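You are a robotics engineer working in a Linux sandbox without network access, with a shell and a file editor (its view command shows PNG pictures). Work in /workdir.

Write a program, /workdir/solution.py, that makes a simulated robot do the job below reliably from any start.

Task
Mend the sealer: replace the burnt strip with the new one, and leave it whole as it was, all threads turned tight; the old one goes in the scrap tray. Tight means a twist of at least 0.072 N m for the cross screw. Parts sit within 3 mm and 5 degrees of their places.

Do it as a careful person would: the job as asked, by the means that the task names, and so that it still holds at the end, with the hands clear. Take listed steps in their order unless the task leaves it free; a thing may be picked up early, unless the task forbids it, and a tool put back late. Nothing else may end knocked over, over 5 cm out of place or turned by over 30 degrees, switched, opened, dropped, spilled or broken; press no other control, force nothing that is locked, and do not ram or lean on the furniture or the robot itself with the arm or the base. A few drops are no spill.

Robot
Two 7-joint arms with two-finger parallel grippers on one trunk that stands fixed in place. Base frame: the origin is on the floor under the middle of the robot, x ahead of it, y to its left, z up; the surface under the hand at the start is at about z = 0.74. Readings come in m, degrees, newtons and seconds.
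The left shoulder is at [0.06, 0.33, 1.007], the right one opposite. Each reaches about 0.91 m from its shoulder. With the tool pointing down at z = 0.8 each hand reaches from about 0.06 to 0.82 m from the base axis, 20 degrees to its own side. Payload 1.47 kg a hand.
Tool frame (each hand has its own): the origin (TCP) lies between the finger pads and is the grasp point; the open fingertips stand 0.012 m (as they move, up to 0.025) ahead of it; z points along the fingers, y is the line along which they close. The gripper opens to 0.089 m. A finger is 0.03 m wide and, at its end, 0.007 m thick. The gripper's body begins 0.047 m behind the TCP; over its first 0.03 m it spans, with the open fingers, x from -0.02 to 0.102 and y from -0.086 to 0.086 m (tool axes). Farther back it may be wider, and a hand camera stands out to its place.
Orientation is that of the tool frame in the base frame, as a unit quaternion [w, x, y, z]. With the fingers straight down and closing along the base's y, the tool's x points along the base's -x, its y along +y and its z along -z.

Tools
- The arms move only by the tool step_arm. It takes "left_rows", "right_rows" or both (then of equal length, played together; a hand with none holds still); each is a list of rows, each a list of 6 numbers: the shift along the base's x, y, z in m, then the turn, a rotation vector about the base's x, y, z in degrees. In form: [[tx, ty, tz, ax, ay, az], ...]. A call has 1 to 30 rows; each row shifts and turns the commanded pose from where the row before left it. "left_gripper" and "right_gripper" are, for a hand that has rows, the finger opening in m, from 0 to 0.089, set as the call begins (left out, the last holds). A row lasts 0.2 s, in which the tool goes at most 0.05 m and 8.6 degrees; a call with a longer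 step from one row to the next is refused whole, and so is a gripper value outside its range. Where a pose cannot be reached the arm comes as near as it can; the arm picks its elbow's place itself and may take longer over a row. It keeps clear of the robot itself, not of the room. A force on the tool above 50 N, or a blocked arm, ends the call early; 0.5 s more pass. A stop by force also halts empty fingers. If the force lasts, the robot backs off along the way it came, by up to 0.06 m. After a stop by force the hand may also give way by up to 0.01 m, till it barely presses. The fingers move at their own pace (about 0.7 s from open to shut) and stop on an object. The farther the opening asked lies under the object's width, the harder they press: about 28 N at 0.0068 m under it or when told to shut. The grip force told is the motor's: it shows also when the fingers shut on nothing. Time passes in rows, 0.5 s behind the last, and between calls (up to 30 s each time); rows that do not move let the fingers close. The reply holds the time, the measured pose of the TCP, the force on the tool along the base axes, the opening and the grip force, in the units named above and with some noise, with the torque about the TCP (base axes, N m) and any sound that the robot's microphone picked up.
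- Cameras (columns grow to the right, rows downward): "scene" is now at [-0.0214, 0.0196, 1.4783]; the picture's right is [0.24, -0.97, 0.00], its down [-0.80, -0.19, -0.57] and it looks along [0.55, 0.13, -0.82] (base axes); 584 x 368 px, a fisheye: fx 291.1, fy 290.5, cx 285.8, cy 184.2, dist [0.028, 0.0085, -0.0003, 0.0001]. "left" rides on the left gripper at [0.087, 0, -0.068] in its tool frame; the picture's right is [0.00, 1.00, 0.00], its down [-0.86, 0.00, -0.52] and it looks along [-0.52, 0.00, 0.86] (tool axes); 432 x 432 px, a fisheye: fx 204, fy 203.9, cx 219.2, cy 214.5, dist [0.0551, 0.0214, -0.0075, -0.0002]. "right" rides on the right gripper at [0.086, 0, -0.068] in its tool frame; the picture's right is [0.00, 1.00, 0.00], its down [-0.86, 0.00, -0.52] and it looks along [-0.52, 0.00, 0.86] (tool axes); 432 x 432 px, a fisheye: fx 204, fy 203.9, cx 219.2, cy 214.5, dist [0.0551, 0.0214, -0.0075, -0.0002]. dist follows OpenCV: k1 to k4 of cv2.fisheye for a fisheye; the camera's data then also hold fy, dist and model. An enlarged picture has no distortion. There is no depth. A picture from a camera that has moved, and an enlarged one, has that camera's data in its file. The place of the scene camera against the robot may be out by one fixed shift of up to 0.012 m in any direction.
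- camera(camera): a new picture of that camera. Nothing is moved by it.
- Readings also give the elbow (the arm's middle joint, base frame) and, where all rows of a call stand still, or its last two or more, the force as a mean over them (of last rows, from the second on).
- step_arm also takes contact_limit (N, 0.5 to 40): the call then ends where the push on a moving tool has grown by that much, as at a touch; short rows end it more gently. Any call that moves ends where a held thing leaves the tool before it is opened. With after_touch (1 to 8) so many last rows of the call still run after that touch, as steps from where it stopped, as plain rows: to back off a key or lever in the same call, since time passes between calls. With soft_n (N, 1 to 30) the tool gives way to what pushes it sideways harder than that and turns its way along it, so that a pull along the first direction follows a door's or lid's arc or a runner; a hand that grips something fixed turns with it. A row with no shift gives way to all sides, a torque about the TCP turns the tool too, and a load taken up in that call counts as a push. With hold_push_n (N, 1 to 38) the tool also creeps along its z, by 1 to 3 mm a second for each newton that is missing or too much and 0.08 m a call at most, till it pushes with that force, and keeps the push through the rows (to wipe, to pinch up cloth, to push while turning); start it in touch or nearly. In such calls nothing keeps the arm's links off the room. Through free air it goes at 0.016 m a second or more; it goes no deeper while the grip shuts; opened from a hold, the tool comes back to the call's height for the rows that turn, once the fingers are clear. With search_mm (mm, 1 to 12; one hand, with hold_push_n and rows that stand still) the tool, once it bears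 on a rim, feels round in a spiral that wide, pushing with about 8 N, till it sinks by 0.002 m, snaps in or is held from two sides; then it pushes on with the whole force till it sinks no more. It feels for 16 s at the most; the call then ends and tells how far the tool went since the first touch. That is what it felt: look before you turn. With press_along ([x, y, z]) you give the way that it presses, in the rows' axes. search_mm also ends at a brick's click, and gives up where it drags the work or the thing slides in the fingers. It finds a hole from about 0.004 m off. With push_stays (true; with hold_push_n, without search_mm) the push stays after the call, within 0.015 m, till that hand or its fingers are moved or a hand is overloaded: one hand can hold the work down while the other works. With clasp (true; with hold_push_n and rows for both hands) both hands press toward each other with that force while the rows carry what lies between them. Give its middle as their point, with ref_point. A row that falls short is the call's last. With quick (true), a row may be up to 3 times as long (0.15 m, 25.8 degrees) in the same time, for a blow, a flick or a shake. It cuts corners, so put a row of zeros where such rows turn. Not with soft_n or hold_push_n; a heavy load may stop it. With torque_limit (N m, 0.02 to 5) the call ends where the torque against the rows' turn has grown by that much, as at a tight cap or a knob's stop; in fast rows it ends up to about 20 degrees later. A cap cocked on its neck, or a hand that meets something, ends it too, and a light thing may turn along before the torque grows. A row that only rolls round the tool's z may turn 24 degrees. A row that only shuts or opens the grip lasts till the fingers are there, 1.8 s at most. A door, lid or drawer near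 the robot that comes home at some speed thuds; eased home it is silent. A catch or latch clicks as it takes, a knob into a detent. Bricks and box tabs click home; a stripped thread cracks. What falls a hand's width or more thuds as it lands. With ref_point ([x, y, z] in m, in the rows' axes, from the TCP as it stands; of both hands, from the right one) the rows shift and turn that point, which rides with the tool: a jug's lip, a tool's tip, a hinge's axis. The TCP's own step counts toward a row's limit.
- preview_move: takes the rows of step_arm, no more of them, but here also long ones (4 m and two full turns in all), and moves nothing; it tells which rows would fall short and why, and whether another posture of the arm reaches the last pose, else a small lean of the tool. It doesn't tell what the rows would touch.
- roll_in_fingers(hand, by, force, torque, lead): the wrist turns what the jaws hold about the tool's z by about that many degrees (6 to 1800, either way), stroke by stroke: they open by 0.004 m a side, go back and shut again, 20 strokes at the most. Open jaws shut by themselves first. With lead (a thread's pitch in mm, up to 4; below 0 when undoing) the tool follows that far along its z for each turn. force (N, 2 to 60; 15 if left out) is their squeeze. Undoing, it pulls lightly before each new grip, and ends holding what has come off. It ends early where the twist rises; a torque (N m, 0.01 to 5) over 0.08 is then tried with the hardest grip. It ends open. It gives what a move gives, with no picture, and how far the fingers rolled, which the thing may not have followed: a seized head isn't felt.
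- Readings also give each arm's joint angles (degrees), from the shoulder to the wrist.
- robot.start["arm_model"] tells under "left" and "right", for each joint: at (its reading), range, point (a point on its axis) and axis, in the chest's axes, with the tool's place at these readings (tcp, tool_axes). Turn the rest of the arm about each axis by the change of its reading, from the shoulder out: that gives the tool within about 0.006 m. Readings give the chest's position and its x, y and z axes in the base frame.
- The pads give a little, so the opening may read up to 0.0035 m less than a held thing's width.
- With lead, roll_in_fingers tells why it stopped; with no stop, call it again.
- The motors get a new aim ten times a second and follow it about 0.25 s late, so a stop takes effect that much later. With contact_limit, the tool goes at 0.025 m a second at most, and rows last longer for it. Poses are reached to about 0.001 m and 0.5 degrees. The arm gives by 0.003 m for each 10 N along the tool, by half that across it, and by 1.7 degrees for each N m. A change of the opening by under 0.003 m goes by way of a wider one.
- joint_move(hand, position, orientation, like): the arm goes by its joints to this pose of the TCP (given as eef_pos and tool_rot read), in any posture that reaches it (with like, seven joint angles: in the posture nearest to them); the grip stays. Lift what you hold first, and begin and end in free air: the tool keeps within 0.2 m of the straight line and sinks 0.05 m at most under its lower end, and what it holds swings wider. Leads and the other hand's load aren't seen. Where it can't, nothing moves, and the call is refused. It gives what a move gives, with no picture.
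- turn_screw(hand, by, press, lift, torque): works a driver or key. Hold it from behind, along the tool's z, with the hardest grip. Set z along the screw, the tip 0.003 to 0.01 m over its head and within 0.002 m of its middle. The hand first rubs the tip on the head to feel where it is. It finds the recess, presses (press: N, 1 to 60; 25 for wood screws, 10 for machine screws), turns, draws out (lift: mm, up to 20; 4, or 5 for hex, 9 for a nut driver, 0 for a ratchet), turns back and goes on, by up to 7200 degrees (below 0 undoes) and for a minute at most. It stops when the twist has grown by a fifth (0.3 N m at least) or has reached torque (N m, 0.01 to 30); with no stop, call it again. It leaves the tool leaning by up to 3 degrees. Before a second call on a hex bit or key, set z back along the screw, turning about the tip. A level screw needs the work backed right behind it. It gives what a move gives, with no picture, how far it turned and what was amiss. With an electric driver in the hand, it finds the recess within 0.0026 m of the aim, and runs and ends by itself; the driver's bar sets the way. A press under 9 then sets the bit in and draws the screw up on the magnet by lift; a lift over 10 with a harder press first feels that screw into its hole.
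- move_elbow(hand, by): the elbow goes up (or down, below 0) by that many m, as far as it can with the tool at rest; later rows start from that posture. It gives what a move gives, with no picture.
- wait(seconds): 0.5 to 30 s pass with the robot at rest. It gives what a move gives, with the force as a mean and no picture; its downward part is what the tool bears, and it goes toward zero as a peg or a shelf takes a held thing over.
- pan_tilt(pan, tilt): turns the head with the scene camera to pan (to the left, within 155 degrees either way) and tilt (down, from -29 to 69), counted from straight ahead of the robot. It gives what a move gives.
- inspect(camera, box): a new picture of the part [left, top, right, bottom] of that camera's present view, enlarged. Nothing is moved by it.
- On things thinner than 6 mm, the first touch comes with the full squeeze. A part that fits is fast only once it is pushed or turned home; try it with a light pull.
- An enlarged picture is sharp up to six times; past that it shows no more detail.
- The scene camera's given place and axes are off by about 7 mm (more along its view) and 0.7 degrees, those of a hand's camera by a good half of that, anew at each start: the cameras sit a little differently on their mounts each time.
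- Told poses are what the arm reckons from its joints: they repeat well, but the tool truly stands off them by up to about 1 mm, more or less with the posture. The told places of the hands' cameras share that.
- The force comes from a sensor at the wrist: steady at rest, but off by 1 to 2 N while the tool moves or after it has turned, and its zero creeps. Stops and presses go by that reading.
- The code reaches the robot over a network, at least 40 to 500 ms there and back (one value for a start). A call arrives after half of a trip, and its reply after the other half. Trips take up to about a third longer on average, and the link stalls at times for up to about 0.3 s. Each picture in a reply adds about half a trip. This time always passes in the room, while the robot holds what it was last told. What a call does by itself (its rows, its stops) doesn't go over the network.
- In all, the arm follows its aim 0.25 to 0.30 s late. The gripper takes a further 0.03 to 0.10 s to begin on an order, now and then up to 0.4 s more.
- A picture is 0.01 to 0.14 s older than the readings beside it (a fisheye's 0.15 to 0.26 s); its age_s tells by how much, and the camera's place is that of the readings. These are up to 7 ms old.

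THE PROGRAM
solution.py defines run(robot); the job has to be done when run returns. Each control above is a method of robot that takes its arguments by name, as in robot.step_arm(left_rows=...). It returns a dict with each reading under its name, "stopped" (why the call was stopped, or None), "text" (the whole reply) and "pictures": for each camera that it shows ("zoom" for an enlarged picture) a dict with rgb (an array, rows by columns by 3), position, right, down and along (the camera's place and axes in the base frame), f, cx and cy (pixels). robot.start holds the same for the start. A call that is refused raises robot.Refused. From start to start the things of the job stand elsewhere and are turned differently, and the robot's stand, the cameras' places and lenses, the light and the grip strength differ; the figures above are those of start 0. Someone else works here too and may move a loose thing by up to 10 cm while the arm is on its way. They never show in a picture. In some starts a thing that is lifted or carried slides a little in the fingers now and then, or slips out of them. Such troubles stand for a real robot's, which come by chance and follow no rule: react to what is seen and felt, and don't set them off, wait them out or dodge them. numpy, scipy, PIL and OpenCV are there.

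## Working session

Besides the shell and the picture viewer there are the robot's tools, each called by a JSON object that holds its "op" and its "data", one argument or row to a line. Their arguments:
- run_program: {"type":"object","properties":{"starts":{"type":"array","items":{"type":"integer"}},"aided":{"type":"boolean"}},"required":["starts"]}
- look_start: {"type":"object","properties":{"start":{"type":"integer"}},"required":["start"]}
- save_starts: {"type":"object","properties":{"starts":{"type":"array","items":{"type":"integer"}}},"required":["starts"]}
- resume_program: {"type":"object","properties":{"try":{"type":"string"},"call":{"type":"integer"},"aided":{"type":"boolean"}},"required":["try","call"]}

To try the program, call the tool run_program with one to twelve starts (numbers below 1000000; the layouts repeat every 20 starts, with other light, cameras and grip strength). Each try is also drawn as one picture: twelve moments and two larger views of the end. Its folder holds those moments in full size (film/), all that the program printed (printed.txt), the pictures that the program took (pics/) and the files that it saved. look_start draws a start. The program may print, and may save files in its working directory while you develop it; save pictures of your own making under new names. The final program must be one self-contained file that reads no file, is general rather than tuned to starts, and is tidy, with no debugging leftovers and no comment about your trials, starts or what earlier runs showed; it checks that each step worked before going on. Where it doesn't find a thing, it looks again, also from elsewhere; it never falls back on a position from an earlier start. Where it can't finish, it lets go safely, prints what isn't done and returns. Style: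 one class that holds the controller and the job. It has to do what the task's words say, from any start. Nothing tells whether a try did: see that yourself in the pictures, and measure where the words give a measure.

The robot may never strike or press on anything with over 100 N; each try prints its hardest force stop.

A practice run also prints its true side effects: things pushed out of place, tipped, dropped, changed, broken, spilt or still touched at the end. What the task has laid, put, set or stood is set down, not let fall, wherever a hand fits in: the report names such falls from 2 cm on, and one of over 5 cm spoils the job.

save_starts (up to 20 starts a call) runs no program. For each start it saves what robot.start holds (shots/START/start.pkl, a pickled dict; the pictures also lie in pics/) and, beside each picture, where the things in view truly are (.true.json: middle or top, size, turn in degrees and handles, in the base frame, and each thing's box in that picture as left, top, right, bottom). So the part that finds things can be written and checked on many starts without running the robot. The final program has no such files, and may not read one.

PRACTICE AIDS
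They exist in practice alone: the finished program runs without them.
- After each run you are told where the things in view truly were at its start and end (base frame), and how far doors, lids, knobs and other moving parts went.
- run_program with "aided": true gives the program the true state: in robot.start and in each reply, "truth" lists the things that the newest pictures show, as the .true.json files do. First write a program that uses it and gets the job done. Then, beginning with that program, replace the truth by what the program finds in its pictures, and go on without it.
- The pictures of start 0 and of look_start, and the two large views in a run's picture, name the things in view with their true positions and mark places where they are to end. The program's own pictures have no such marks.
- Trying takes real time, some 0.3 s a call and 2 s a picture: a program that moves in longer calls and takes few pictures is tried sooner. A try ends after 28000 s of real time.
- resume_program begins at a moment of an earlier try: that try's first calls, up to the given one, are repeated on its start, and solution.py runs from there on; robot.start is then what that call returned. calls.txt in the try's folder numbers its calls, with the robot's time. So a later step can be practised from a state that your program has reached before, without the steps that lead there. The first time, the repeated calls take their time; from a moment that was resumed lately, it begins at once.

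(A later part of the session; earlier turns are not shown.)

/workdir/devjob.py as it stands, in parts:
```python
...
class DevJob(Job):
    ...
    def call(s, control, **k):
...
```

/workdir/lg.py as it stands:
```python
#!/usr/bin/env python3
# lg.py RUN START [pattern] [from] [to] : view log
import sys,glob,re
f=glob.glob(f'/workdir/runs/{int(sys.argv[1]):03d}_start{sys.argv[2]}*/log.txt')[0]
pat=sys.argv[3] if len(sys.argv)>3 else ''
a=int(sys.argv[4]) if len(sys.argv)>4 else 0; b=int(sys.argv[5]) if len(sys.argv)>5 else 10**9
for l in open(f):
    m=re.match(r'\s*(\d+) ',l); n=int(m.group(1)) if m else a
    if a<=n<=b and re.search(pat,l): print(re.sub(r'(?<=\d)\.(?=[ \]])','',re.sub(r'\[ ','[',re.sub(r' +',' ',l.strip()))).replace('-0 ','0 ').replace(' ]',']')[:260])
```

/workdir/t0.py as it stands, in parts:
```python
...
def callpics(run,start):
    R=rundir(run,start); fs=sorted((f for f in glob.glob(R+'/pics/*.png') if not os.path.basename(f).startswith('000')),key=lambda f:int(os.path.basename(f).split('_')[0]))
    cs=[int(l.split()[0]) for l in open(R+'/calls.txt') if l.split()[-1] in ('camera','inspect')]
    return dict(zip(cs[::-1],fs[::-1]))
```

```bash
cd /workdir && cat vis.py
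```

```text
import cv2
import numpy as np
from scipy.spatial.transform import Rotation

MM = 0.001


# ---------------------------------------------------------------- poses (4 x 4 matrices)

def shift(x=0.0, y=0.0, z=0.0):
    pose = np.eye(4)
    pose[:3, 3] = x, y, z
    return pose


def turn(x=0.0, y=0.0, z=0.0):
    """A turn by a rotation vector in degrees."""
    pose = np.eye(4)
    pose[:3, :3] = Rotation.from_rotvec([x, y, z], degrees=True).as_matrix()
    return pose


def inv(pose):
    back = np.eye(4)
    back[:3, :3] = pose[:3, :3].T
    back[:3, 3] = -pose[:3, :3].T @ pose[:3, 3]
    return back


def nudge(pose, by):
    """The pose shifted (mm) and turned (degrees) in its own axes."""
    return pose @ shift(*np.multiply(by[:3], MM)) @ turn(*by[3:])


def raised(pose, by):
    return shift(z=by) @ pose


def apply(pose, points):
    return np.asarray(points, float) @ pose[:3, :3].T + pose[:3, 3]


def rotvec(pose):
    return Rotation.from_matrix(pose[:3, :3]).as_rotvec(degrees=True)


def apart(pose, other):
    """Where the other pose lies in the first one's axes, in mm and degrees."""
    step = inv(pose) @ other
    return np.r_[step[:3, 3] / MM, rotvec(step)]


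def unit(v):
    return v / np.maximum(np.linalg.norm(v, axis=-1, keepdims=True), 1e-12)


def dot(a, b):
    return (a * b).sum(-1, keepdims=True)


def heading(pose):
    """How far the pose is turned about the vertical, in degrees, going by its y axis."""
    return np.degrees(np.arctan2(-pose[0, 1], pose[1, 1]))


# ---------------------------------------------------------------- shapes (sizes in mm)
# A shape is a list of solids, which hide what lies behind them, and a table of points on its edges.
# A row of the table holds: the point, the edge's direction, the normals of the two faces that meet
# there, the edge's rounding, +-1 for the two flanks of a turned part, such a flank's slope, and how
# far (mm) the true edge may lie off.

EYE = np.eye(3)
SLACK = 0.12


def edge(start, end, first, second, rounding=0.0, flank=0, slope=0.0):
    start, end = np.array(start, float), np.array(end, float)
    length = np.linalg.norm(end - start)
    count = int(np.clip(length / 1.5, 3, 12 + length / 8))
    steps = (np.arange(count) + 1.0) / (count + 1)
    rows = np.tile(np.r_[start * MM, unit(end - start), first, second, rounding * MM, flank, slope, SLACK], (count, 1))
    rows[:, :3] += np.outer(steps, end - start) * MM
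    rows[:, 12] += steps * length * slope * MM
    return rows


def rim(middle, axis, radius, first, second):
    """A round edge; its faces' normals are given as (along the axis, outward)."""
    angles = np.linspace(0, 2 * np.pi, int(np.clip(6 * radius, 20, 40)), endpoint=False)
    out = np.outer(np.cos(angles), EYE[(axis + 1) % 3]) + np.outer(np.sin(angles), EYE[(axis + 2) % 3])
    faces = [along * EYE[axis] + outward * out for along, outward in (first, second)]
    return np.hstack([np.add(middle, out * radius) * MM, np.cross(EYE[axis], out), *faces,
                      np.tile((0, 0, 0, SLACK), (len(out), 1))])


def block(x, y, z, rounding=0.0, without=""):
    """A box; 'without' names faces or edges that do not show, such as "z-" or "x+y-"."""
    span, edges = np.array([x, y, z], float), []
    for a in range(3):
        b, c = sorted({0, 1, 2} - {a})
        for i, j in ((0, 0), (0, 1), (1, 0), (1, 1)):
            names = "xyz"[b] + "-+"[i], "xyz"[c] + "-+"[j]
            if not {names[0], names[1], names[0] + names[1]} & set(without.split()):
                first, second = (2 * i - 1) * EYE[b], (2 * j - 1) * EYE[c]
                corner = span[b, i] * EYE[b] + span[c, j] * EYE[c] - rounding * (first + second)
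                edges.append(edge(corner + (span[a, 0] + rounding) * EYE[a],
                                  corner + (span[a, 1] - rounding) * EYE[a], first, second, rounding))
    return [((span + 0.3 * rounding * np.array([1, -1])) * MM, None)], edges


def lathe(axis, middle, profile, rims=(), flanks=None):
    """A turned part: (place along the axis, radius) pairs, and which corners and stretches show."""
    profile = np.array(profile, float)
    places = np.add(middle, np.outer(profile[:, 0], EYE[axis]))
    steps = np.diff(profile, axis=0)
    normals = np.vstack([(-1, 0), unit(steps[:, ::-1] * (-1, 1)), (1, 0)])
    solids, edges = [], [rim(places[i], axis, profile[i, 1], normals[i], normals[i + 1]) for i in rims]
    for i in np.flatnonzero(steps[:, 0] > 0):
        across = profile[i:i + 2, 1].min() * (1 - EYE[axis])
        solids.append((np.array([places[i] - across, places[i + 1] + across]).T * MM, axis))
        if flanks is None or i in flanks:
            edges += [edge(*places[i:i + 2], np.zeros(3), np.zeros(3), profile[i, 1], side, steps[i, 1] / steps[i, 0])
                      for side in (-1, 1)]
    return solids, edges


def hole(middle, axis, radius, side):
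    return [], [rim(middle, axis, radius, (side, 0), (side, 0))]


def line(start, end, face=(0, 0, 1)):
    return [], [edge(start, end, face, face)]


def bulk(x, y, z):
    """A box that only hides things."""
    return [(np.array([x, y, z], float) * MM, None)], []


def roughly(slack, piece):
    for rows in piece[1]:
        rows[:, -1] = slack
    return piece


def shape(*pieces):
    edges = [rows for piece in pieces for rows in piece[1]]
    return {"solids": [solid for piece in pieces for solid in piece[0]],
            "edges": np.vstack(edges) if edges else np.zeros((0, 16))}


def hidden(points, eye, solids, margin):
    """Which of the points are hidden from the eye by solids that have grown by the margin."""
    rays = eye - points
    rays[np.abs(rays) < 1e-9] = 1e-9
    result = np.zeros(len(points), bool)
    for span, axis in solids:
        low, high = (span[:, 0] - margin - points) / rays, (span[:, 1] + margin - points) / rays
        enter, leave = np.minimum(low, high).max(1), np.maximum(low, high).min(1)
        if axis is not None:
            flat = 1 - EYE[axis]
            p, d = (points - span.mean(1)) * flat, rays * flat
            radius = (span[axis - 1, 1] - span[axis - 1, 0]) / 2 + margin
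            a, b = (d * d).sum(1), (p * d).sum(1)
            root = np.sqrt(np.maximum(b * b - a * ((p * p).sum(1) - radius ** 2), 0))
            enter, leave = np.maximum(enter, (-b - root) / a), np.minimum(leave, (-b + root) / a)
        result |= np.maximum(enter, 0) < np.minimum(leave, 1)
    return result


def filling(form, share=1.0):
    """Points that fill a shape's solids, or that share of their size."""
    ticks = [[(low + high + share * (high - low) * np.linspace(-1, 1, min(int((high - low) / 0.008) + 2, 10))) / 2
              for low, high in span] for span, _ in form["solids"]]
    return np.vstack([np.stack(np.meshgrid(*axes), -1).reshape(-1, 3) for axes in ticks])


def touches(points, form, margin):
    spans = np.array([span for span, _ in form["solids"]])
    low, high = spans[..., 0] - margin, spans[..., 1] + margin
    points = points[((points > low.min(0)) & (points < high.max(0))).all(1), None]
    return bool(((points > low) & (points < high)).all(2).any())


def contour(rows, eye):
    """Where rows of an edge table lie and run as seen from the eye, and whether they face it."""
    base, along, first, second, rounding, flank, slope, _ = np.split(rows, [3, 6, 9, 12, 13, 14, 15], axis=1)
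    sight = unit(eye - base)
    faces = (dot(sight, first) > 0.03).astype(int) + (dot(sight, second) > 0.03)
    across, bisector = unit(np.cross(along, sight)), unit(first + second)
    toward = np.cross(across, along)
    lean = np.clip(slope * dot(sight, along) / np.maximum(dot(sight, toward), 1e-6), -1, 1)
    side = np.where(flank != 0, flank, np.sign(dot(across, bisector)))
    out = np.where(faces == 2, bisector, side * across * np.sqrt(1 - lean ** 2) + toward * lean)
    shows = ((flank != 0) & (np.abs(lean) < 0.9)) | (faces == 1) | ((faces == 2) & (rounding < 1.1 * MM))
    return base + rounding * out, unit(along + slope * out), shows[:, 0]


def outline(form, eye):
    """The edge points of a shape that show from the eye (in its axes): places, directions and slack."""
    points, directions, shows = contour(form["edges"], eye)
    shows &= ~hidden(points, eye, form["solids"], -0.3 * MM)
    return points[shows], directions[shows], form["edges"][shows, -1]


# ---------------------------------------------------------------- pictures

SURE, FOUND, PASSABLE = 0.72, 0.6, 0.5


def project(view, points):
    """Pixels of points that are given in the camera's axes."""
    lens, depth = view["lens"], points[..., 2:]
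    if lens.get("model") != "fisheye":
        return points[..., :2] / np.maximum(depth, 1e-3) * lens["f"] + (lens["cx"], lens["cy"])
    off = np.linalg.norm(points[..., :2], axis=-1, keepdims=True)
    angle = np.arctan2(off, depth)
    bent = angle * np.polyval([*lens["dist"][::-1], 1], angle ** 2)
    return points[..., :2] * bent / np.maximum(off, 1e-9) * (lens["f"], lens["fy"]) + (lens["cx"], lens["cy"])


def sample(image, pixels):
    grid = pixels.reshape(-1, pixels.shape[-2], 2).astype(np.float32)
    values = cv2.remap(image, grid, None, cv2.INTER_LINEAR, borderMode=cv2.BORDER_REPLICATE)
    return values.reshape(*pixels.shape[:-1], -1)


def inside(view, pixels, margin=3):
    rows, columns = view["image"].shape[:2]
    result = (pixels > margin).all(-1) & (pixels < (columns - 1 - margin, rows - 1 - margin)).all(-1)
    if view["lens"].get("model") == "fisheye":
        middle = view["lens"]["cx"], view["lens"]["cy"]
        result &= np.linalg.norm(pixels - middle, axis=-1) < 1.1 * view["lens"]["f"]
    return result


def make_view(picture):
    told = np.eye(4)
    told[:3, :3] = Rotation.from_matrix(np.array([picture[k] for k in ("right", "down", "along")]).T).as_matrix()
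    told[:3, 3] = picture["position"]
    image = cv2.GaussianBlur(np.asarray(picture["rgb"], np.float32), (0, 0), 0.8)
    return {"told": told, "image": image, "lens": {k: v for k, v in picture.items() if k != "rgb"}}


def expected_edges(view, form, seen, covers):
    """Where a shape's edges should show: points, pixels, normals, pixels per mm and slack.

    'seen' is the shape's pose in the camera's axes; 'covers' lists (shape, such a pose, margin).
    """
    points, along, slack = outline(form, inv(seen)[:3, 3])
    near = apply(seen, points)
    pixels = project(view, near)
    keep = inside(view, pixels) & (near[:, 2] > 0.01)
    for other, pose, margin in covers:
        back = inv(pose)
        keep &= ~hidden(apply(back, near), back[:3, 3], other["solids"], margin)
    points, near, pixels = points[keep], near[keep], pixels[keep]
    along = along[keep] @ seen[:3, :3].T
    normals = unit(project(view, near + 1e-4 * along) - pixels)[:, ::-1] * (1, -1)
    moved = project(view, near + 1e-4 * unit(np.cross(along, near))) - pixels
    return points, pixels, normals, np.abs((moved * normals).sum(1)) * 10, slack[keep]


def find_edges(view, pixels, normals, reach):
    """For each pixel: how far along its normal the likeliest edge within reach lies, and how clear it is."""
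    steps = np.arange(-np.ceil(reach.max()) - 2, np.ceil(reach.max()) + 2.1, 0.5)
    tangents = normals[:, ::-1] * (1, -1)
    profile = sum(sample(view["image"], (pixels + k * tangents)[:, None] + steps[:, None] * normals[:, None])
                  for k in (-1.5, 0, 1.5)) / 3
    slope = np.linalg.norm(profile[:, 4:] - profile[:, :-4], axis=2) / 2
    slope *= 150 / (profile[:, 2:-2].mean(2) + 50)
    left, middle, right, steps = slope[:, :-2], slope[:, 1:-1], slope[:, 2:], steps[3:-3]
    peak = (middle >= left) & (middle > right) & (np.abs(steps) <= reach[:, None])
    merit = peak * np.sqrt(middle) * np.exp(-(steps / reach[:, None]) ** 2)
    best = np.arange(len(pixels)), merit.argmax(1)
    bend = np.minimum(left[best] - 2 * middle[best] + right[best], -1e-6)
    offsets = steps[best[1]] + np.clip(0.25 * (left[best] - right[best]) / bend, -0.25, 0.25)
    strength = middle[best] * peak[best]
    return offsets, strength ** 2 / (strength ** 2 + 4.0 ** 2)


def adjust(terms, doubt, reaches=(2.5, 1.5, 1.0, 0.6, 0.4), start=0):
    """Finds the numbers for which shapes best match the edges in pictures.

    A term is (view, shape, place, covers); place(numbers) is the shape's pose in the camera's axes.
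    'doubt' tells how far each number may lie from zero. Returns the numbers and a mark from 0 to 1:
    the share of edge points found where they should be, for the doubtful number that is borne out worst.
    """
    doubt = np.array(doubt, float)
    free, numbers = np.flatnonzero(doubt > 0), np.zeros(len(doubt)) + start
    for reach in reaches:
        slopes, gaps, clear, widths = [], [], [], []
        for view, form, place, covers in terms:
            points, pixels, normals, scale, slack = expected_edges(view, form, place(numbers), covers)
            if len(points) < 3:
                continue
            width = np.maximum(np.maximum(reach, 3 * slack) * scale, 1.5 + reach)
            offsets, clearness = find_edges(view, pixels, normals, width)
            moved = [project(view, apply(place(numbers + 0.01 * np.eye(len(doubt))[k]), points)) for k in free]
            noise = np.hypot(0.4, slack * scale)
            slopes.append(((np.array(moved) - pixels) * normals).sum(2).T / 0.01 / noise[:, None])
            gaps.append(offsets / noise)
            widths.append(width / noise)
            clear.append(clearness)
        if sum(map(len, gaps)) < 15:
            return numbers, 0.0
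        slopes, gaps, clear, widths = map(np.concatenate, (slopes, gaps, clear, widths))
        step = np.zeros(len(free))
        for _ in range(6):
            weights = 0.2 * clear / (1 + ((gaps - slopes @ step) / (0.4 * widths)) ** 2) ** 2
            normal = slopes.T @ (slopes * weights[:, None]) + np.diag(doubt[free] ** -2.0)
            step = np.linalg.solve(normal, slopes.T @ (weights * gaps) - numbers[free] / doubt[free] ** 2)
        numbers[free] += step
    found = (clear > 0.3) & (np.abs(gaps - slopes @ step) < 2.0)
    bearing = (slopes * doubt[free])[:, (free < 6) & (doubt[free] >= 1)] ** 2
    return numbers, float(((found @ bearing + 2 * found.mean()) / (bearing.sum(0) + 2)).min())


def grain(image):
    """Per pixel, the doubled direction of the edge there, as a vector of length 0 to 1."""
    level = 150 / (image.mean(2, keepdims=True) + 50) / 8
    gx, gy = (cv2.Sobel(image, cv2.CV_32F, dx, 1 - dx) * level for dx in (1, 0))
    total = (gx * gx + gy * gy).sum(2) + 6.0 ** 2
    return np.dstack([(gx * gx - gy * gy).sum(2) / total, 2 * (gx * gy).sum(2) / total])


def scan(terms, span):
    """Tries a grid of nudges up to the span and gives the best few that differ.

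    A term is (view, shape, its pose in the camera's axes, covers).
    """
    corners = terms[0][1]["edges"][:, None, :3] / MM
    levers = np.r_[1, 1, 1, np.radians(np.linalg.norm(np.cross(corners, EYE), axis=2).max(0)) / 2]
    step = 0.6
    while np.prod(2 * np.round(span * levers / step) + 1) > 12000:
        step *= 1.1
    ticks = [np.arange(-count, count + 1) * step / lever for count, lever in zip(np.round(span * levers / step), levers)]
    shifts, turns = (np.stack(np.meshgrid(*axes), -1).reshape(-1, 3) for axes in (ticks[:3], ticks[3:]))
    scores = np.zeros((len(turns), len(shifts)))
    for view, form, seen, covers in terms:
        points, _, normals, scale, _ = expected_edges(view, form, seen, covers)
        if len(points) < 3:
            continue
        field = cv2.GaussianBlur(grain(view["image"]), (0, 0), 0.3 + 0.4 * step * np.median(scale))
        every = slice(None, None, 1 + len(points) // 150)
        points, (nx, ny) = points[every], normals[every].T
        for score, spin in zip(scores, turns):
            pixels = project(view, apply(seen, apply(turn(*spin), points) + shifts[:, None] * MM))
            found = sample(field, pixels)
            score += ((found[..., 0] * (nx * nx - ny * ny) + found[..., 1] * 2 * nx * ny) * inside(view, pixels)).sum(1)
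    nudges = np.hstack([np.tile(shifts, (len(turns), 1)), np.repeat(turns, len(shifts), 0)])
    scores, best = scores.ravel(), []
    for _ in range(3):
        best.append(nudges[scores.argmax()])
        scores[np.linalg.norm((nudges - best[-1]) * levers, axis=1) < 2.5 * step] = -np.inf
    return best


def best_nudge(terms, doubt, span, enough=SURE, lead=0.0):
    """The step (a pose, in the shape's axes) after which a shape matches best, and its mark; terms as for scan.

    Far steps are tried until a mark is good enough; one must beat the nearest step's mark by the lead.
    """
    def refine(step):
        numbers, mark = adjust([(view, form, partial(nudge, seen @ step), covers)
                                for view, form, seen, covers in terms], doubt)
        return nudge(step, numbers), mark

    best = nearest = refine(np.eye(4))
    middle = np.eye(4)
    for share in (1, 0.5) if np.any(span) and terms else ():
        if best[1] >= enough:
            break
        nudges = scan([(view, form, seen @ middle, covers) for view, form, seen, covers in terms], np.multiply(span, share))
        best = max(best, *(refine(nudge(middle, by)) for by in nudges), key=lambda result: result[1])
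        middle = best[0]
    return nearest if nearest[1] >= max(best[1] - lead, PASSABLE) else best


def tint(image, white):
    """Redness, yellowness and brightness, measured against the board's colour."""
    r, g, b = np.moveaxis(image / white + 0.03, -1, 0)
    return np.stack([(r - g) / (r + g), (g - b) / (g + b), 0.25 * np.log((r + g + b) / 3)], -1)


def stencil(paint, angle, cell):
    """For patches of paint turned by an angle: a filter for each colour, and one for their edges."""
    border = 2.5 * cell
    half = int(max(np.hypot(x + border, max(-low, high) + border) for _, x, low, high in paint) / cell) + 1
    rows, columns = np.mgrid[-half:half + 1, -half:half + 1] * cell
    cos, sin = np.cos(np.radians(angle)), np.sin(np.radians(angle))
    across, along = cos * columns + sin * rows, cos * rows - sin * columns
    outside, edges = {}, 0
    for colour, x, low, high in paint:
        sides, ends = np.abs(across) - x, np.maximum(low - along, along - high)
        outside[colour] = np.minimum(outside.get(colour, np.inf), np.maximum(sides, ends))
        edges = edges + np.where(sides > ends, 1, -2) * np.maximum(1 - np.abs(np.maximum(sides, ends)) / cell, 0)
    filters = {}
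    for colour in set(outside) & set(COLOURS):
        within, around = outside[colour] <= 0, (outside[colour] > 0.7 * cell) & (outside[colour] < border)
        filters[colour] = (within / within.sum() - 0.7 * around / around.sum()).astype(np.float32)
    edges = edges / np.abs(edges).sum()
    return filters, [(edges * weight).astype(np.float32) for weight in (cos * cos - sin * sin, 2 * cos * sin)]


def sightings(view, paint, level, area, cell, covers):
    """The likeliest places (score, x, y, angle) of a painted thing within an area of the level's xy plane."""
    ticks = [np.arange(low + 3, high - 3, cell) * MM for low, high in area]
    grid = np.stack(np.meshgrid(*ticks, [0.0]), -1)[:, :, 0]
    near = apply(inv(view["pose"]) @ level, grid)
    pixels = project(view, near)
    free = inside(view, pixels) & (near[..., 2] > 0.02)
    if free.sum() < 100:
        return []
    crop = tuple(slice(index.min(), index.max() + 1) for index in np.nonzero(free))
    grid, near, free = grid[crop], near[crop], free[crop]
    image = sample(view["image"], pixels[crop])
    light = image[free].sum(1)
    white = image[free][light >= np.percentile(light, 75)].mean(0)
    for other, pose, margin in covers:
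        back = inv(pose)
        free[free] = ~hidden(apply(back, near[free]), back[:3, 3], other["solids"], margin)
    tints, edges = tint(image, white), grain(image) * free[..., None]
    likeness = {colour: (free * np.exp(-(((tints - COLOURS[colour]) / 0.2) ** 2).sum(-1))).astype(np.float32)
                for colour, *_ in paint if colour in COLOURS}
    length = max(max(-low, high) for _, _, low, high in paint)
    best, angles = np.full(free.shape, -1.0), np.zeros(free.shape)
    for angle in np.linspace(-180, 180, int(np.clip(3 * length / cell, 12, 150)), endpoint=False):
        filters, edge_filters = stencil(paint, angle, cell)
        score = sum(cv2.filter2D(edges[..., k], -1, edge_filters[k], borderType=cv2.BORDER_CONSTANT) for k in (0, 1))
        for colour, weights in filters.items():
            score += 2 / len(filters) * cv2.filter2D(likeness[colour], -1, weights, borderType=cv2.BORDER_CONSTANT)
        angles[score > best], best = angle, np.maximum(best, score)
    found = []
    for _ in range(4):
        peak = np.unravel_index(best.argmax(), best.shape)
        found.append((best[peak], *grid[peak][:2], angles[peak]))
        best[np.linalg.norm(grid - grid[peak], axis=-1) < max(0.012, 0.4 * length * MM)] = -1
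    return found
```

```bash
cd /workdir && ./lg.py 035 146 '.' 640 760 | cut -c1-170 | grep -v '  step_' | head -150
```

```text
/workdir/runs/035_start146
640 1062 SLIP arm induced [-94.74 -6.24 25.5 0 0.16 -0.04]
640 1062 step_ l 1 [358.2 5.3 886.9] [0.1 0.1 90] F [0.1, 0.0, -0.1] w 0.0
640 1062 TROUBLE the arm slipped out of the fingers
641 1064 step_ l 4 [358 25.4 992.4] [0.1 0.1 90] F [0.2, -0.1, -0.1] w 0.0
643 1065 fit147 arm 0.52 moved [-15.72 3.43 0 0 0 -0.94] at [-118.94 -5.15 -77 0 0 -1.15]
647 1065 fit148 arm 0.54 moved [1.9 0.15 0 0 0 -1.38] at [-117.04 -5.04 -77 0 0 -2.53]
648 1065 fit149 arm 0.35 moved [-4.72 -9.39 0 0 0 -2.78] at [-4.72 -9.39 0 0 0 -2.78]
650 1065 fit150 arm 0.46 moved [5.16 4.88 0 0 0 6.74] at [-118.76 -5.3 -77 0 0 -0.46]
650 1065 fit151 arm 0.70 moved [-0.02 1.04 6.02 -7.02 -0.11 0] at [-150.15 -5.21 -46.3 -0.57 90 -0.84]
650 1065 fit152 arm 0.45 moved [0.14 8.66 -4.96 6.93 -0.11 0] at [-86.75 -5.54 -46.3 -0.92 -90 0.5]
650 1065 fit153 arm 0.51 moved [-4.11 8.06 -0.49 0 -0.33 -5.38] at [-119.17 -0.07 -8.06 -2.84 -179.84 5.49]
654 1065 fit154 arm 0.50 moved [-0.02 1.32 3.76 1.22 0.02 0] at [-146.38 -3.9 -46.3 0.39 90 -1.8]
655 1065 fit155 arm 0.27 moved [-0.02 -1.19 0 0 0 0.42] at [-209.48 -48.31 -77 0 0 -179.58]
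655 1065 fit156 arm 0.17 moved [-0.07 4.41 -0.04 0.27 0 0] at [-177.46 -53.91 -46.3 -126.7 -0.7 126.69]
655 1065 fit157 arm 0.17 moved [0.1 6.11 -7.76 2.84 -0.04 0] at [-249.26 -55.61 -46.3 -125.42 -2.13 -125.37]
655 1065 fit158 arm 0.32 moved [-1.97 -7.29 0.45 0 -0.05 -0.83] at [-211.47 -44.15 -8.06 -176.5 -1.27 0.04]
656 1065 fit159 arm 0.44 moved [3.99 1.32 0 0 0 0.98] at [-30.51 -78.18 -15 0 0 0.98]
656 1065 fit160 arm 0.37 moved [-0.12 7.75 2.25 0.8 0.01 0] at [-64.25 -71.75 15.7 -0.08 90 -1.33]
656 1065 fit161 arm 0.25 moved [0.03 2.01 -1.88 -0.74 0.01 0] at [-0.62 -77.49 15.7 -1.29 -89.99 0.12]
656 1065 fit162 arm 0.37 moved [-1.02 4.6 -0.28 0 0.04 0.72] at [-33.48 -72.94 53.94 -1.13 -179.89 5.5]
659 1065 fit163 arm 0.51 moved [-1.26 0.33 0 0 0 -0.53] at [-31.77 -77.87 -15 0 0 0.45]
660 1065 fit164 arm 0.41 moved [2.46 -4.93 0 0 0 0.35] at [-209.46 -112.07 -77 0 0 -179.65]
660 1065 fit165 arm 0.14 moved [0.11 -6.93 2.46 0.35 0.01 0] at [-177.46 -110.07 -46.3 -126.66 -0.6 126.65]
660 1065 fit166 arm 0.28 moved [0.09 5.54 -10.3 2.74 -0.04 0] at [-249.3 -122.55 -46.3 -125.48 -2.01 -125.43]
660 1065 fit167 arm 0.38 moved [-4.85 -1.41 0.09 0 -0.04 -0.72] at [-211.85 -117.54 -8.06 -176.5 -1.11 0.03]
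663 1065 fit168 arm 0.34 moved [-0.13 3.07 0 0 0 -0.12] at [-209.31 -115.14 -77 0 0 -179.77]
664 1065 fit169 arm 0.33 moved [0.83 -5.73 0 0 0 2.98] at [-35.33 38.73 -15 0 0 -177.02]
664 1065 fit170 arm 0.45 moved [-0.41 26.01 -2.21 -1.34 -0.02 0] at [-0.29 6.99 15.7 127.04 2.48 -127.06]
664 1065 fit171 arm 0.41 moved [-0.38 -23.88 -0.61 2.47 -0.04 0] at [-67.11 56.88 15.7 -125.61 -1.72 -125.57]
664 1065 fit172 arm 0.30 moved [-2 -5.14 0.31 0 -0.23 -3.75] at [-36.5 36.19 53.94 -176.41 -5.79 0.18]
665 1065 fit173 arm 0.43 moved [-1.31 2.93 -2.8 0.58 -1.64 -0.56] at [-104.53 -5.7 -79.8 0.57 -1.64 -0.77]
669 1065 fit174 arm 0.35 moved [-11.97 -1.57 -0.06 -6.96 -3.54 0.87] at [-116.51 -7.1 -80.21 -6.42 -5.14 -0.02]
670 1065 fit175 arm 0.62 moved [2.93 12.7 -9.76 -3.79 -4.29 -3.74] at [2.93 12.7 -9.76 -3.79 -4.29 -3.74]
674 1065 fit176 arm 0.46 moved [-0.37 0.44 2.48 0.74 -0.3 0.16] at [2.41 13.33 -7.35 -3.07 -4.61 -3.55]
675 1065 fit177 arm 0.64 moved [-16.95 -5.78 -15.24 -1.02 -2.13 7.37] at [-142.76 -11.36 -98.24 -1.15 -2.06 0.17]
675 1065 fit178 arm 0.47 moved [4.64 -2.39 -13.47 -9.07 4.51 -7.47] at [-170.27 -5.37 -53.9 -7.88 94.92 -4.93]
675 1065 fit179 arm 0.74 moved [5.46 8.01 -4.97 6.83 6.6 -7.85] at [-86.1 -7.85 -34.97 5.38 -83.67 -6]
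675 1065 fit180 arm 0.64 moved [-11.96 5.09 26.48 -0.93 9.95 -8.27] at [-111.24 -7.37 -28.8 1.17 -169.64 2.83]
679 1065 fit181 arm 0.42 moved [0.82 0.42 1.22 0.25 0.35 -0.56] at [-141.98 -10.92 -97.01 -0.89 -1.72 -0.39]
680 1065 fit182 arm 0.33 moved [-2.23 13.49 2.59 -12.82 1.03 -4.54] at [-212.35 -61.21 -86.41 -1.58 -19.6 174.36]
680 1065 fit183 arm 0.22 moved [17.05 -8.66 4.3 0.51 -3.87 -1.88] at [-186.89 -38.79 -75.21 -121.31 -2.52 129.81]
680 1065 fit184 arm 0.21 moved [-12.36 8.31 -11.81 -0.3 -3.48 9.69] at [-254.58 -57.17 -61.79 -125.51 11.59 -118.08]
680 1065 fit185 arm 0.33 moved [3.37 12.33 -3.39 -0.66 -5.12 -0.95] at [-207.4 -63.52 -8.43 -176.98 -1.71 7.87]
681 1065 fit186 arm 0.41 moved [0.29 8.12 31.31 -2.42 -10.84 -0.28] at [-32.9 -71.11 11.31 -2.42 -10.84 -0.28]
681 1065 fit187 arm 0.37 moved [-2.38 4.79 2.52 -0.79 3.7 4.37] at [-64.24 -74.73 19.01 2.15 93.68 3.36]
681 1065 fit188 arm 0.41 moved [-17.97 -3.48 -5.27 0.75 10.07 -2.41] at [2.5 -83.32 -1.21 1.67 -79.91 -0.65]
681 1065 fit189 arm 0.38 moved [1.36 0.43 -3.61 -1.57 -2.53 0.35] at [-35.34 -76.79 55.52 0.42 177.44 -2.99]
684 1065 fit190 arm 0.33 moved [-0.28 0.04 -1.57 0.74 1.1 0.44] at [-32.88 -71.14 9.72 -1.72 -9.73 0.21]
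684 1065 SPOT arm left False
684 1065 truth sealer arm [-126 -10 -44] yaw -91.0 tilt 69 z [-68 -20]
685 1123 step_ l 16 [329.1 500.8 1049.6] [0 0.1 90] F [-0.2, 0.0, 0.0] w 0.0 [36, -52, -44, 130, -33, 93, -87]
690 1140 step_ l 16 [332.4 25.2 991.8] [-0.3 -0.1 90] F [-0.4, -0.3, 0.1] w 0.0 [58, -13, -8, 126, -2, 66, -40]
692 1141 fit191 arm 0.60 moved [-15.62 3.72 0 0 0 -0.57] at [-118.83 -4.86 -77 0 0 -0.79]
696 1141 fit192 arm 0.50 moved [-0.44 0.2 0 0 0 -0.3] at [-119.27 -4.65 -77 0 0 -1.09]
697 1141 fit193 arm 0.32 moved [-8.7 -9.63 0 0 0 -3.98] at [-8.7 -9.63 0 0 0 -3.98]
699 1141 fit194 arm 0.59 moved [7.7 5.68 0 0 0 6.43] at [-118.65 -4.83 -77 0 0 -0.77]
699 1141 fit195 arm 0.66 moved [-0.03 1.88 9.33 -6.94 -0.11 0] at [-149.26 -4.79 -46.3 -0.51 90 -0.91]
699 1141 fit196 arm 0.54 moved [0.17 11.11 -13.38 6.79 -0.11 0] at [-80.59 -4.16 -46.3 -1.02 -89.99 0.39]
699 1141 fit197 arm 0.59 moved [-7.04 8.9 -0.54 0 -0.36 -5.93] at [-118.65 0.4 -8.06 -1.97 -179.87 5.5]
703 1141 fit198 arm 0.57 moved [-1.23 -0.02 0 0 0 -0.88] at [-119.88 -4.83 -77 0 0 -1.65]
704 1141 fit199 arm 0.22 moved [2.03 1.98 0 0 0 1.3] at [-211.53 -91.48 -77 0 0 -178.7]
704 1141 fit200 arm 0.08 moved [0.02 -1.36 0.57 0.23 0 0] at [-178.07 -88.14 -46.3 -126.71 -0.74 126.71]
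704 1141 fit201 arm 0.09 moved [-0.18 -11.36 -7.02 3.7 -0.06 0] at [-248.52 -78.14 -46.3 -124.99 -3.06 -124.93]
704 1141 fit202 arm 0.19 moved [-2.88 -4.1 0.25 0 -0.07 -1.17] at [-212.38 -87.35 -8.06 -176.49 -1.8 0.06]
705 1141 fit203 arm 0.43 moved [-2.82 1.47 0 0 0 -0.14] at [-42.32 -78.03 -15 0 0 -0.14]
705 1141 fit204 arm 0.39 moved [-0.09 5.98 7.15 0.4 0.01 0] at [-64.35 -73.52 15.7 -0.39 90 -1.02]
705 1141 fit205 arm 0.31 moved [0.02 1.12 -4.3 -1.14 0.02 0] at [-3.2 -78.38 15.7 -1.6 -89.99 -0.19]
705 1141 fit206 arm 0.35 moved [4.62 4.96 -0.3 0 0.08 1.28] at [-44.12 -72.58 53.94 -2.01 -179.87 5.5]
708 1141 fit207 arm 0.49 moved [10.11 -0.05 0 0 0 0.77] at [-32.21 -78.11 -15 0 0 0.63]
709 1141 fit208 arm 0.53 moved [2.69 -9.02 0 0 0 -0.43] at [-42.19 64.52 -15 0 0 179.57]
709 1141 fit209 arm 0.38 moved [0.07 -4.2 2.47 -0.7 -0.01 0] at [-9.97 59.7 15.7 -127.17 -1.77 127.18]
709 1141 fit210 arm 0.47 moved [-0.17 -10.59 4.25 1.61 -0.03 0] at [-67.25 66.09 15.7 -126.04 -0.78 -126.01]
709 1141 fit211 arm 0.45 moved [-3.79 -8.73 0.53 0 -0.02 -0.28] at [-43.29 62.29 53.94 -176.5 -0.44 0.01]
713 1141 fit212 arm 0.34 moved [-0.48 -0.11 0 0 0 -0.23] at [-41.71 64.63 -15 0 0 179.34]
714 1141 fit213 arm 0.39 moved [-1.86 0.48 0 0 0 2.12] at [-211.36 -19.02 -77 0 0 2.12]
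714 1141 fit214 arm 0.29 moved [0.19 -12.14 -8.27 2.67 0.04 0] at [-249.77 -31.64 -46.3 1.39 90 -2.8]
714 1141 fit215 arm 0.26 moved [-0.01 -0.56 0.76 0.4 -0.01 0] at [-178.26 -20.06 -46.3 -0.4 -90 1.02]
714 1141 fit216 arm 0.18 moved [7.63 4.48 -0.27 0 -0.08 -1.35] at [-217.13 -13.06 -8.06 -2.13 179.86 -5.5]
715 1141 fit217 arm 0.37 moved [-13.08 -4.37 -24.08 -6.74 -3.06 -1.09] at [-116.33 -12.96 -101.08 -6.75 -3.05 -1.3]
716 1141 fit218 arm 0.57 moved [-9.69 12.7 -12.8 -2.1 2.71 -1.47] at [-9.69 12.7 -12.8 -2.1 2.71 -1.47]
720 1141 fit219 arm 0.44 moved [2.17 -1.62 -5.37 -2 2.07 -1.62] at [-7.82 10.83 -18.2 -4.11 4.77 -3.08]
721 1141 fit220 arm 0.55 moved [-8.47 -6.12 -20.69 -2.94 -6.69 7.15] at [-136.38 -12.76 -103.69 -3.35 -6.49 -0.04]
721 1141 fit221 arm 0.68 moved [9.35 -8.97 10.86 -6.99 -1.36 11.47] at [-149.01 -16.78 -52.51 8.32 87.76 8.03]
721 1141 fit222 arm 0.71 moved [-24.4 6.5 -12.69 7.02 0.32 -1.05] at [-81.69 -10.78 -64.8 0 -89.63 -0.28]
721 1141 fit223 arm 0.77 moved [-8.94 12.88 14.93 4.13 4.93 -6.36] at [-116.17 1.42 -17.75 -1.49 -174.06 11.08]
725 1141 fit224 arm 0.61 moved [0.8 -5.23 -13.22 -7.02 0.93 -0.84] at [-115.72 -2.09 -3.96 -0.81 -173.5 0.33]
726 1141 fit225 arm 0.25 moved [0.69 0.23 6.37 0.16 -5.58 -0.07] at [-214.16 -89.66 -82.63 8.76 0.24 179.71]
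726 1141 fit226 arm 0.16 moved [-18.08 11.08 -6.9 0.93 -7.8 -3.97] at [-174.57 -100.79 -40.4 -115.62 -4.34 132.55]
726 1141 fit227 arm 0.18 moved [-8.15 -1.67 -11.54 1.06 -3.68 10.54] at [-254.03 -87.68 -57.42 -124.6 10.94 -116.83]
726 1141 fit228 arm 0.23 moved [-5.08 -14.86 -8.71 3.15 0.11 -2.16] at [-215.57 -77.14 -1.46 -173.32 -3.27 -0.26]
727 1141 fit229 arm 0.47 moved [10.42 3.25 3.21 10.76 -8.88 3.74] at [-27.29 -75.99 -16.79 10.76 -8.88 3.74]
727 1141 fit230 arm 0.45 moved [-15.3 5.23 -7.79 -0.46 -1.88 3.56] at [-79.65 -74.08 31.92 1.71 88.1 2.45]
727 1141 fit231 arm 0.40 moved [3.16 2.93 -2.31 -0.95 7.71 1.88] at [-5.55 -76.57 19.82 -2.92 -82.28 1.37]
727 1141 fit232 arm 0.29 moved [16.93 14.58 11.88 -11.04 -8.38 4.78] at [-55.71 -63.61 39.19 6.77 170.99 11.31]
730 1141 fit233 arm 0.43 moved [7.74 -5.72 -9.82 -3.66 -5.24 -0.05] at [-17.76 -79.33 -26.12 7.28 -14.2 2.91]
730 1141 SPOT arm left [-115.72 -2.09 -3.96 -0.81 -173.5 0.33] askew
730 1141 truth sealer arm [-126 -10 -44] yaw -91.0 tilt 69 z [-68 -20]
731 1194 step_ l 5 [343.2 9.6 864.8] [4.6 5.2 89.4] F [0.1, -0.2, -0.2] w 0.0
732 1195 step_ l 1 [343.1 9.6 864.8] [4.6 5.2 89.4] F [0.3, 0.0, -0.2] w 41.0
737 1197 fit234 arm 0.47 moved [-4.5 7.21 -4.39 5.88 4.31 1.61] at [-110.69 5.1 -0.14 -2.7 -168.91 9.13]
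738 1202 step_ l 5 [337.2 29.8 992.2] [-0.4 0.1 89.8] F [-0.1, -0.2, 0.0] w 41.0
740 1203 fit235 arm 0.61 moved [-15.35 3.43 0 0 0 -0.5] at [-118.57 -5.15 -77 0 0 -0.71]
744 1203 fit236 arm 0.50 moved [0.05 0.58 0 0 0 -0.12] at [-118.51 -4.56 -77 0 0 -0.83]
745 1203 fit237 arm 0.29 moved [-7.38 2.31 0 0 0 -3.69] at [-7.38 2.31 0 0 0 -3.69]
747 1203 fit238 arm 0.65 moved [7.74 5.42 0 0 0 6.47] at [-118.65 -5.09 -77 0 0 -0.73]
747 1203 fit239 arm 0.60 moved [-0.03 1.85 9.7 -6.8 -0.11 0] at [-148.89 -4.87 -46.3 -0.39 90 -1.02]
747 1203 fit240 arm 0.49 moved [0.09 5.58 -11.91 7.59 -0.12 0] at [-82.74 -9.47 -46.3 -0.4 -90 1.01]
747 1203 fit241 arm 0.58 moved [-6.73 9.02 -0.55 0 -0.36 -5.96] at [-118.95 0.56 -8.06 -1.93 -179.87 5.5]
751 1203 fit242 arm 0.50 moved [0.12 0.42 0 0 0 -0.1] at [-118.52 -4.67 -77 0 0 -0.83]
752 1203 fit243 arm 0.35 moved [1.43 1.16 0 0 0 1.25] at [-210.93 -88.16 -77 0 0 -178.75]
752 1203 fit244 arm 0.13 moved [-0.11 7.13 0.54 0.16 0 0] at [-178.04 -94.13 -46.3 -126.75 -0.82 126.75]
752 1203 fit245 arm 0.11 moved [-0.03 -1.59 -8.26 2.93 -0.05 0] at [-249.76 -85.41 -46.3 -125.38 -2.23 -125.33]
752 1203 fit246 arm 0.26 moved [-2.05 -4.34 0.27 0 -0.06 -1.03] at [-211.55 -84.6 -8.06 -176.49 -1.6 0.05]
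753 1203 fit247 arm 0.45 moved [4.64 -0.03 0 0 0 -0.16] at [-34.86 -77.03 -15 0 0 -0.16]
753 1203 fit248 arm 0.47 moved [-0.05 3.27 7.72 0.11 0 0] at [-63.78 -73.73 15.7 -0.62 90 -0.8]
753 1203 fit249 arm 0.33 moved [0.08 5.01 1.16 0.09 0 0] at [-8.66 -71.99 15.7 -0.64 -90 0.78]
753 1203 fit250 arm 0.41 moved [-3.89 5.75 -0.35 0 0.07 1.09] at [-35.61 -69.29 53.94 -1.71 -179.87 5.5]
756 1203 fit251 arm 0.45 moved [2.11 -0.31 0 0 0 0.43] at [-32.76 -77.35 -15 0 0 0.27]
757 1203 fit252 arm 0.28 moved [0.61 1.21 0 0 0 -0.66] at [-117.61 76.79 -77 0 0 179.34]
757 1203 fit253 arm 0.10 moved [0.02 -1.38 0.51 0.01 0 0] at [-85.51 79.38 -46.3 -126.82 -0.99 126.82]
757 1203 fit254 arm 0.08 moved [-0.03 -1.65 0.3 -0.15 0 0] at [-148.7 79.65 -46.3 -126.9 1.17 -126.9]
757 1203 fit255 arm 0.23 moved [-0.59 -2.14 0.13 0 0.04 0.61] at [-117.59 78.19 -8.06 -176.5 0.94 -0.03]
758 1203 fit256 arm 0.35 moved [-9.33 -2.05 0 0 0 -0.19] at [-218.83 -16.55 -77 0 0 -0.19]
758 1203 fit257 arm 0.28 moved [-0.05 3.39 -11.18 4.16 0.07 0] at [-252.68 -11.11 -46.3 2.56 89.99 -3.97]
758 1203 fit258 arm 0.29 moved [-0.04 -2.85 0.6 0.43 -0.01 0] at [-178.1 -17.35 -46.3 -0.37 -90 1.04]
758 1203 fit259 arm 0.10 moved [7.5 5.99 -0.37 0 -0.09 -1.46] at [-217 -6.54 -8.06 -2.3 179.86 -5.5]
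759 1203 fit260 arm 0.66 moved [-17.57 -4.5 -15.92 12.44 1.9 -1.1] at [-120.82 -13.06 -92.92 12.45 1.87 -1.32]
```

```bash
cd /workdir && cat t0.py | head -70; cat fm.py; ls runs/035_start146/pics | sed -n '1,3p'; grep -h "truth sealer arm" runs/035_start*/log.txt | awk '{print $6,$7,$8,$9,$10,$11,$12,$13,$14,$15}' | sort | uniq -c | awk '$8!=0' | head -30
```

```text
import sys,time,pickle
from types import SimpleNamespace
from functools import partial
exec(open('/workdir/vis.py').read()+open('/workdir/parts.py').read())
src=open('/workdir/devjob.py').read(); exec(src[src.index('def overlay'):src.index('class DevJob')])
np.set_printoptions(precision=2,suppress=True,linewidth=200)
import glob
import json,os
_IDX={}
def rundir(run,start): return glob.glob(f'/workdir/runs/{run:03d}_start{start}')[0] if glob.glob(f'/workdir/runs/{run:03d}_start{start}') else glob.glob(f'/workdir/runs/{run:03d}_start{start}*')[0]
def _key(l): return tuple(np.round(np.r_[l['position'],l['along'],l['f'],l['cx'],l.get('age_s',0)],4))
def loadpic(png):
    p=json.load(open(png[:-4]+'.json')); p['rgb']=cv2.imread(png)[:,:,::-1].copy(); return p
def loadfit(run,start,n):
    R=rundir(run,start)
    if R not in _IDX:
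        fs=sorted(glob.glob(R+'/pics/*.json')); _IDX[R]=(fs,np.array([_key(json.load(open(f))) for f in fs]))
    d=pickle.load(open(f'{R}/fits/{n}.pkl','rb')); fs,K=_IDX[R]
    for v in d['views']:
        f=fs[np.abs((K-_key(v['lens']))*(1e3,1e3,1e3,1e3,1e3,1e3,.1,.1,100)).sum(1).argmin()]; v['file']=f[:-5]+'.png'
        v['image']=make_view(loadpic(v['file']))['image']
    d['covers']=[[(f,inv(v['pose'])@p,.0003) for f,p in v['hands']]+[(KINDS[k].form,inv(v['pose'])@p,-.0003) for k,p in d['things'].items() if k in KINDS] for v in d['views']]
    return d
def fitlist(run,start,name):
    import re
    return [(int(m.group(1)),m.group(2)=='H',float(m.group(3))) for l in open(rundir(run,start)+'/log.txt') for m in [re.search(r'fit(\d+) '+name+r' (H?) *([\d.]+)',l)] if m]
def refit(d,doubt=None,span='same',pose=None):
    pose=d['pose'] if pose is None else pose
    by,m=best_nudge([(v,KINDS[d['name']].form,inv(v['pose'])@pose,c) for v,c in zip(d['views'],d['covers'])],d['doubt'] if doubt is None else doubt,d['span'] if isinstance(span,str) else span)
    return pose@by,m
def show(items,out='/tmp/o.png',cols=4):
    a=[overlay(v,KINDS[d['name']].form,inv(v['pose'])@p,c) for d,p in items for v,c in zip(d['views'],d['covers'])]
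    a=[i for i,n in a if n>2]; c=min(cols,len(a)); a+=[a[0]*0]*(-len(a)%c)
    cv2.imwrite(out,np.vstack([np.hstack(a[k:k+c]) for k in range(0,len(a),c)]))
def big(v,form,seen,covers,size=520,at=None,mm=50):
    W=v['image'].shape[0]; o=np.zeros(2); w=W
    if at is not None:
        p=apply(seen,np.multiply(at,MM)); c=project(v,p); w=v['lens']['f']*mm*MM/np.linalg.norm(p); o=c-w/2
    k=size/w
    im=cv2.warpAffine(np.ascontiguousarray(v['image'][:,:,::-1]).astype(np.uint8),np.array([[k,0,-o[0]*k],[0,k,-o[1]*k]]),(size,size),flags=cv2.INTER_CUBIC)
    pts,px,n,sc,sl=expected_edges(v,form,seen,covers)
    if len(pts):
        off,cl=find_edges(v,px,n,np.maximum(np.maximum(0.4,3*sl)*sc,1.9))
        for u,f,c,s in zip(px,off,cl,sc*sl):
            cv2.circle(im,tuple(int(round(x*4)) for x in (u-o)*k),5,(0,255,0) if c>.3 and abs(f)<2*np.hypot(.4,s) else (255,0,255),-1,cv2.LINE_AA,2)
    return im
def closeups(items,at,mm,cols=3,size=500):
    ims=[]
    for d in items:
        form=KINDS[d['name']].form; pose=refit(d,span=None,pose=d['result'])[0]
        def merit(vc):
            p=apply(inv(vc[0]['pose'])@pose,np.multiply(at,MM)); return vc[0]['lens']['f']/np.linalg.norm(p)*inside(vc[0],project(vc[0],p))*(p[2]>0)
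        v,c=max(zip(d['views'],d['covers']),key=merit); ims.append(big(v,form,inv(v['pose'])@pose,c,size,at,mm))
    c=min(cols,len(ims)); ims+=[ims[0]*0]*(-len(ims)%c)
    cv2.imwrite('/tmp/o.png',np.vstack([np.hstack(ims[k:k+c]) for k in range(0,len(ims),c)]))

def callpics(run,start):
    R=rundir(run,start); fs=sorted((f for f in glob.glob(R+'/pics/*.png') if not os.path.basename(f).startswith('000')),key=lambda f:int(os.path.basename(f).split('_')[0]))
    cs=[int(l.split()[0]) for l in open(R+'/calls.txt') if l.split()[-1] in ('camera','inspect')]
    return dict(zip(cs[::-1],fs[::-1]))
#!/usr/bin/env python3
# fm.py RUN START fit... : stack fit overlays -> /tmp/o.png
import sys,glob,cv2,numpy as np
d=glob.glob(f'/workdir/runs/{int(sys.argv[1]):03d}_start{sys.argv[2]}*/')[0]
a=[]
for i in sys.argv[3:]:
    im=cv2.imread(f'{d}fits/{i}.jpg'); cv2.putText(im,i,(3,16),0,.6,(0,0,255),2)
    a+=[im[:,k:k+400] for k in range(0,im.shape[1],400)]
c=min(4,len(a)); a+=[a[0]*0]*(-len(a)%c)
cv2.imwrite('/tmp/o.png',np.vstack([np.hstack(a[k:k+c]) for k in range(0,len(a),c)]))
000_left.json
000_left.png
000_right.json
      1 [ -0. -120. 155.] yaw 0.0 tilt 86 z [124.
      1 [ -1. -131. 171.] yaw 2.0 tilt 86 z [144.
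      1 [ -1. -134. 169.] yaw 2.0 tilt 88 z [145.
      1 [ 1. -2. 37.] yaw -90.0 tilt 0 z [16.
      1 [ 1. -8. 37.] yaw -89.0 tilt 0 z [16.
      1 [ 30. -119. 28.] yaw -2.0 tilt 27 z [-67.
      7 [-101. -17. -46.] yaw -97.0 tilt 80 z [-67. -26.]
      7 [-103. 0. -46.] yaw -90.0 tilt 176 z [-78. -13.]
      2 [-119. -3. -41.] yaw -90.0 tilt 36 z [-68. -14.]
      6 [-126. -10. -44.] yaw -91.0 tilt 69 z [-68. -20.]
      3 [-145. 13. -46.] yaw -90.0 tilt 176 z [-78. -13.]
      7 [-17. -4. 35.] yaw -92.0 tilt 1 z [10. 60.]
```

```bash
cd /workdir && cat > cp.py <<'EOF'
#!/usr/bin/env python3
# cp.py RUN START call... : montage of the pictures taken at (or just before) these calls
import sys
from t0 import *
run,start=int(sys.argv[1]),sys.argv[2]
ims=[]
for a in sys.argv[3:]:
    if ':' in a: start,a=a.split(':')
    P=callpics(run,start); n=max(k for k in P if k<=int(a)); im=cv2.resize(cv2.imread(P[n]),(450,450),interpolation=cv2.INTER_CUBIC); cv2.putText(im,f'{start}:{n}',(3,16),0,.6,(0,0,255),2); ims.append(im)
c=min(4,len(ims)); ims+=[ims[0]*0]*(-len(ims)%c)
cv2.imwrite('/tmp/o.png',np.vstack([np.hstack(ims[k:k+c]) for k in range(0,len(ims),c)]))
EOF
chmod +x cp.py; ./cp.py 35 146 643 645 646 647 148:436 437 438 439 && ./lg.py 035 148 'SPOT|truth|SLIP|step_.*TOUCH|ROLL' 60 945 | cut -c1-150 | head -70
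```

```text
67 95 SLIP pin real [-33.83 153.42 61.37 0.27 -0.09 -90.39]
82 99 SPOT pin left False
82 99 truth hinge pin [-28 151 31] yaw 102.0 tilt 92 z [20 43]
121 163 SPOT pin right False
121 163 truth hinge pin [-28 151 31] yaw 102.0 tilt 92 z [20 43]
141 175 SPOT pin left False
141 175 truth hinge pin [-28 151 31] yaw 102.0 tilt 92 z [20 43]
160 187 SPOT pin left False
160 187 truth hinge pin [-28 151 31] yaw 102.0 tilt 92 z [20 43]
171 200 SPOT pin left False
171 200 truth hinge pin [-28 151 31] yaw 102.0 tilt 92 z [20 43]
183 209 SPOT pin left False
183 209 truth hinge pin [-28 151 31] yaw 102.0 tilt 92 z [20 43]
196 220 SPOT pin left False
196 220 truth hinge pin [-28 151 31] yaw 102.0 tilt 92 z [20 43]
207 236 SPOT pin right False
207 236 truth hinge pin [-28 151 31] yaw 102.0 tilt 92 z [20 43]
222 248 SPOT pin left False
222 248 truth hinge pin [-28 151 31] yaw 102.0 tilt 92 z [20 43]
233 258 SPOT pin left False
233 258 truth hinge pin [-28 151 31] yaw 102.0 tilt 92 z [20 43]
242 268 SPOT pin left False
242 268 truth hinge pin [-28 151 31] yaw 102.0 tilt 92 z [20 43]
254 284 SPOT pin right False
254 284 truth hinge pin [-28 151 31] yaw 102.0 tilt 92 z [20 43]
271 297 SPOT pin left False
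271 297 truth hinge pin [-28 151 31] yaw 102.0 tilt 92 z [20 43]
286 324 SPOT pin right False
286 324 truth hinge pin [-28 151 31] yaw 102.0 tilt 92 z [20 43]
294 324 SPOT pin right False
294 324 truth hinge pin [-28 151 31] yaw 102.0 tilt 92 z [20 43]
313 342 SPOT pin left False
313 342 truth hinge pin [-28 151 31] yaw 102.0 tilt 92 z [20 43]
324 356 SPOT pin left False
324 356 truth hinge pin [-28 151 31] yaw 102.0 tilt 92 z [20 43]
340 365 SPOT pin left False
340 365 truth hinge pin [-28 151 31] yaw 102.0 tilt 92 z [20 43]
352 379 SPOT pin left False
352 379 truth hinge pin [-28 151 31] yaw 102.0 tilt 92 z [20 43]
363 397 SPOT pin right False
363 397 truth hinge pin [-28 151 31] yaw 102.0 tilt 92 z [20 43]
377 410 SPOT pin left False
377 410 truth hinge pin [-28 151 31] yaw 102.0 tilt 92 z [20 43]
388 422 SPOT pin left False
388 422 truth hinge pin [-28 151 31] yaw 102.0 tilt 92 z [20 43]
397 434 SPOT pin left False
397 434 truth hinge pin [-28 151 31] yaw 102.0 tilt 92 z [20 43]
408 451 SPOT pin right False
408 451 truth hinge pin [-28 151 31] yaw 102.0 tilt 92 z [20 43]
408 451 truth sealer arm [-3 -3 37] yaw -88.0 tilt 0 z [16 59]
408 451 truth hinge pin [-28 151 31] yaw 102.0 tilt 92 z [20 43]
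408 451 truth strip cover [-4 0 6] yaw -88.0 tilt 0 z [0 12]
408 451 truth new strip [-129 271 -50] yaw -90.0 tilt 0 z [-54 -46]
408 451 truth cross screwdriver [-139 -299 -47] yaw 90.0 tilt 0 z [-62 -31]
432 489 SLIP arm real [-103.71 -11.2 38.22 0.33 -0.49 -0.21]
457 491 SPOT arm left False
457 491 truth sealer arm [-17 -4 35] yaw -92.0 tilt 1 z [10 60]
488 531 SPOT arm left False
488 531 truth sealer arm [-17 -4 35] yaw -92.0 tilt 1 z [10 60]
499 558 SPOT arm right False
499 558 truth sealer arm [-17 -4 35] yaw -92.0 tilt 1 z [10 60]
525 581 SPOT arm left False
525 581 truth sealer arm [-17 -4 35] yaw -92.0 tilt 1 z [10 60]
538 604 SPOT arm left False
538 604 truth sealer arm [-17 -4 35] yaw -92.0 tilt 1 z [10 60]
577 625 SPOT arm left False
577 625 truth sealer arm [-17 -4 35] yaw -92.0 tilt 1 z [10 60]
603 665 SPOT arm left [-21.62 4.63 6.42 7.52 2.78 -0.07] askew
603 665 truth sealer arm [-17 -4 35] yaw -92.0 tilt 1 z [10 60]
626 709 SLIP arm real [-105.09 -10.87 20.5 0.34 -0.16 0.36]
```

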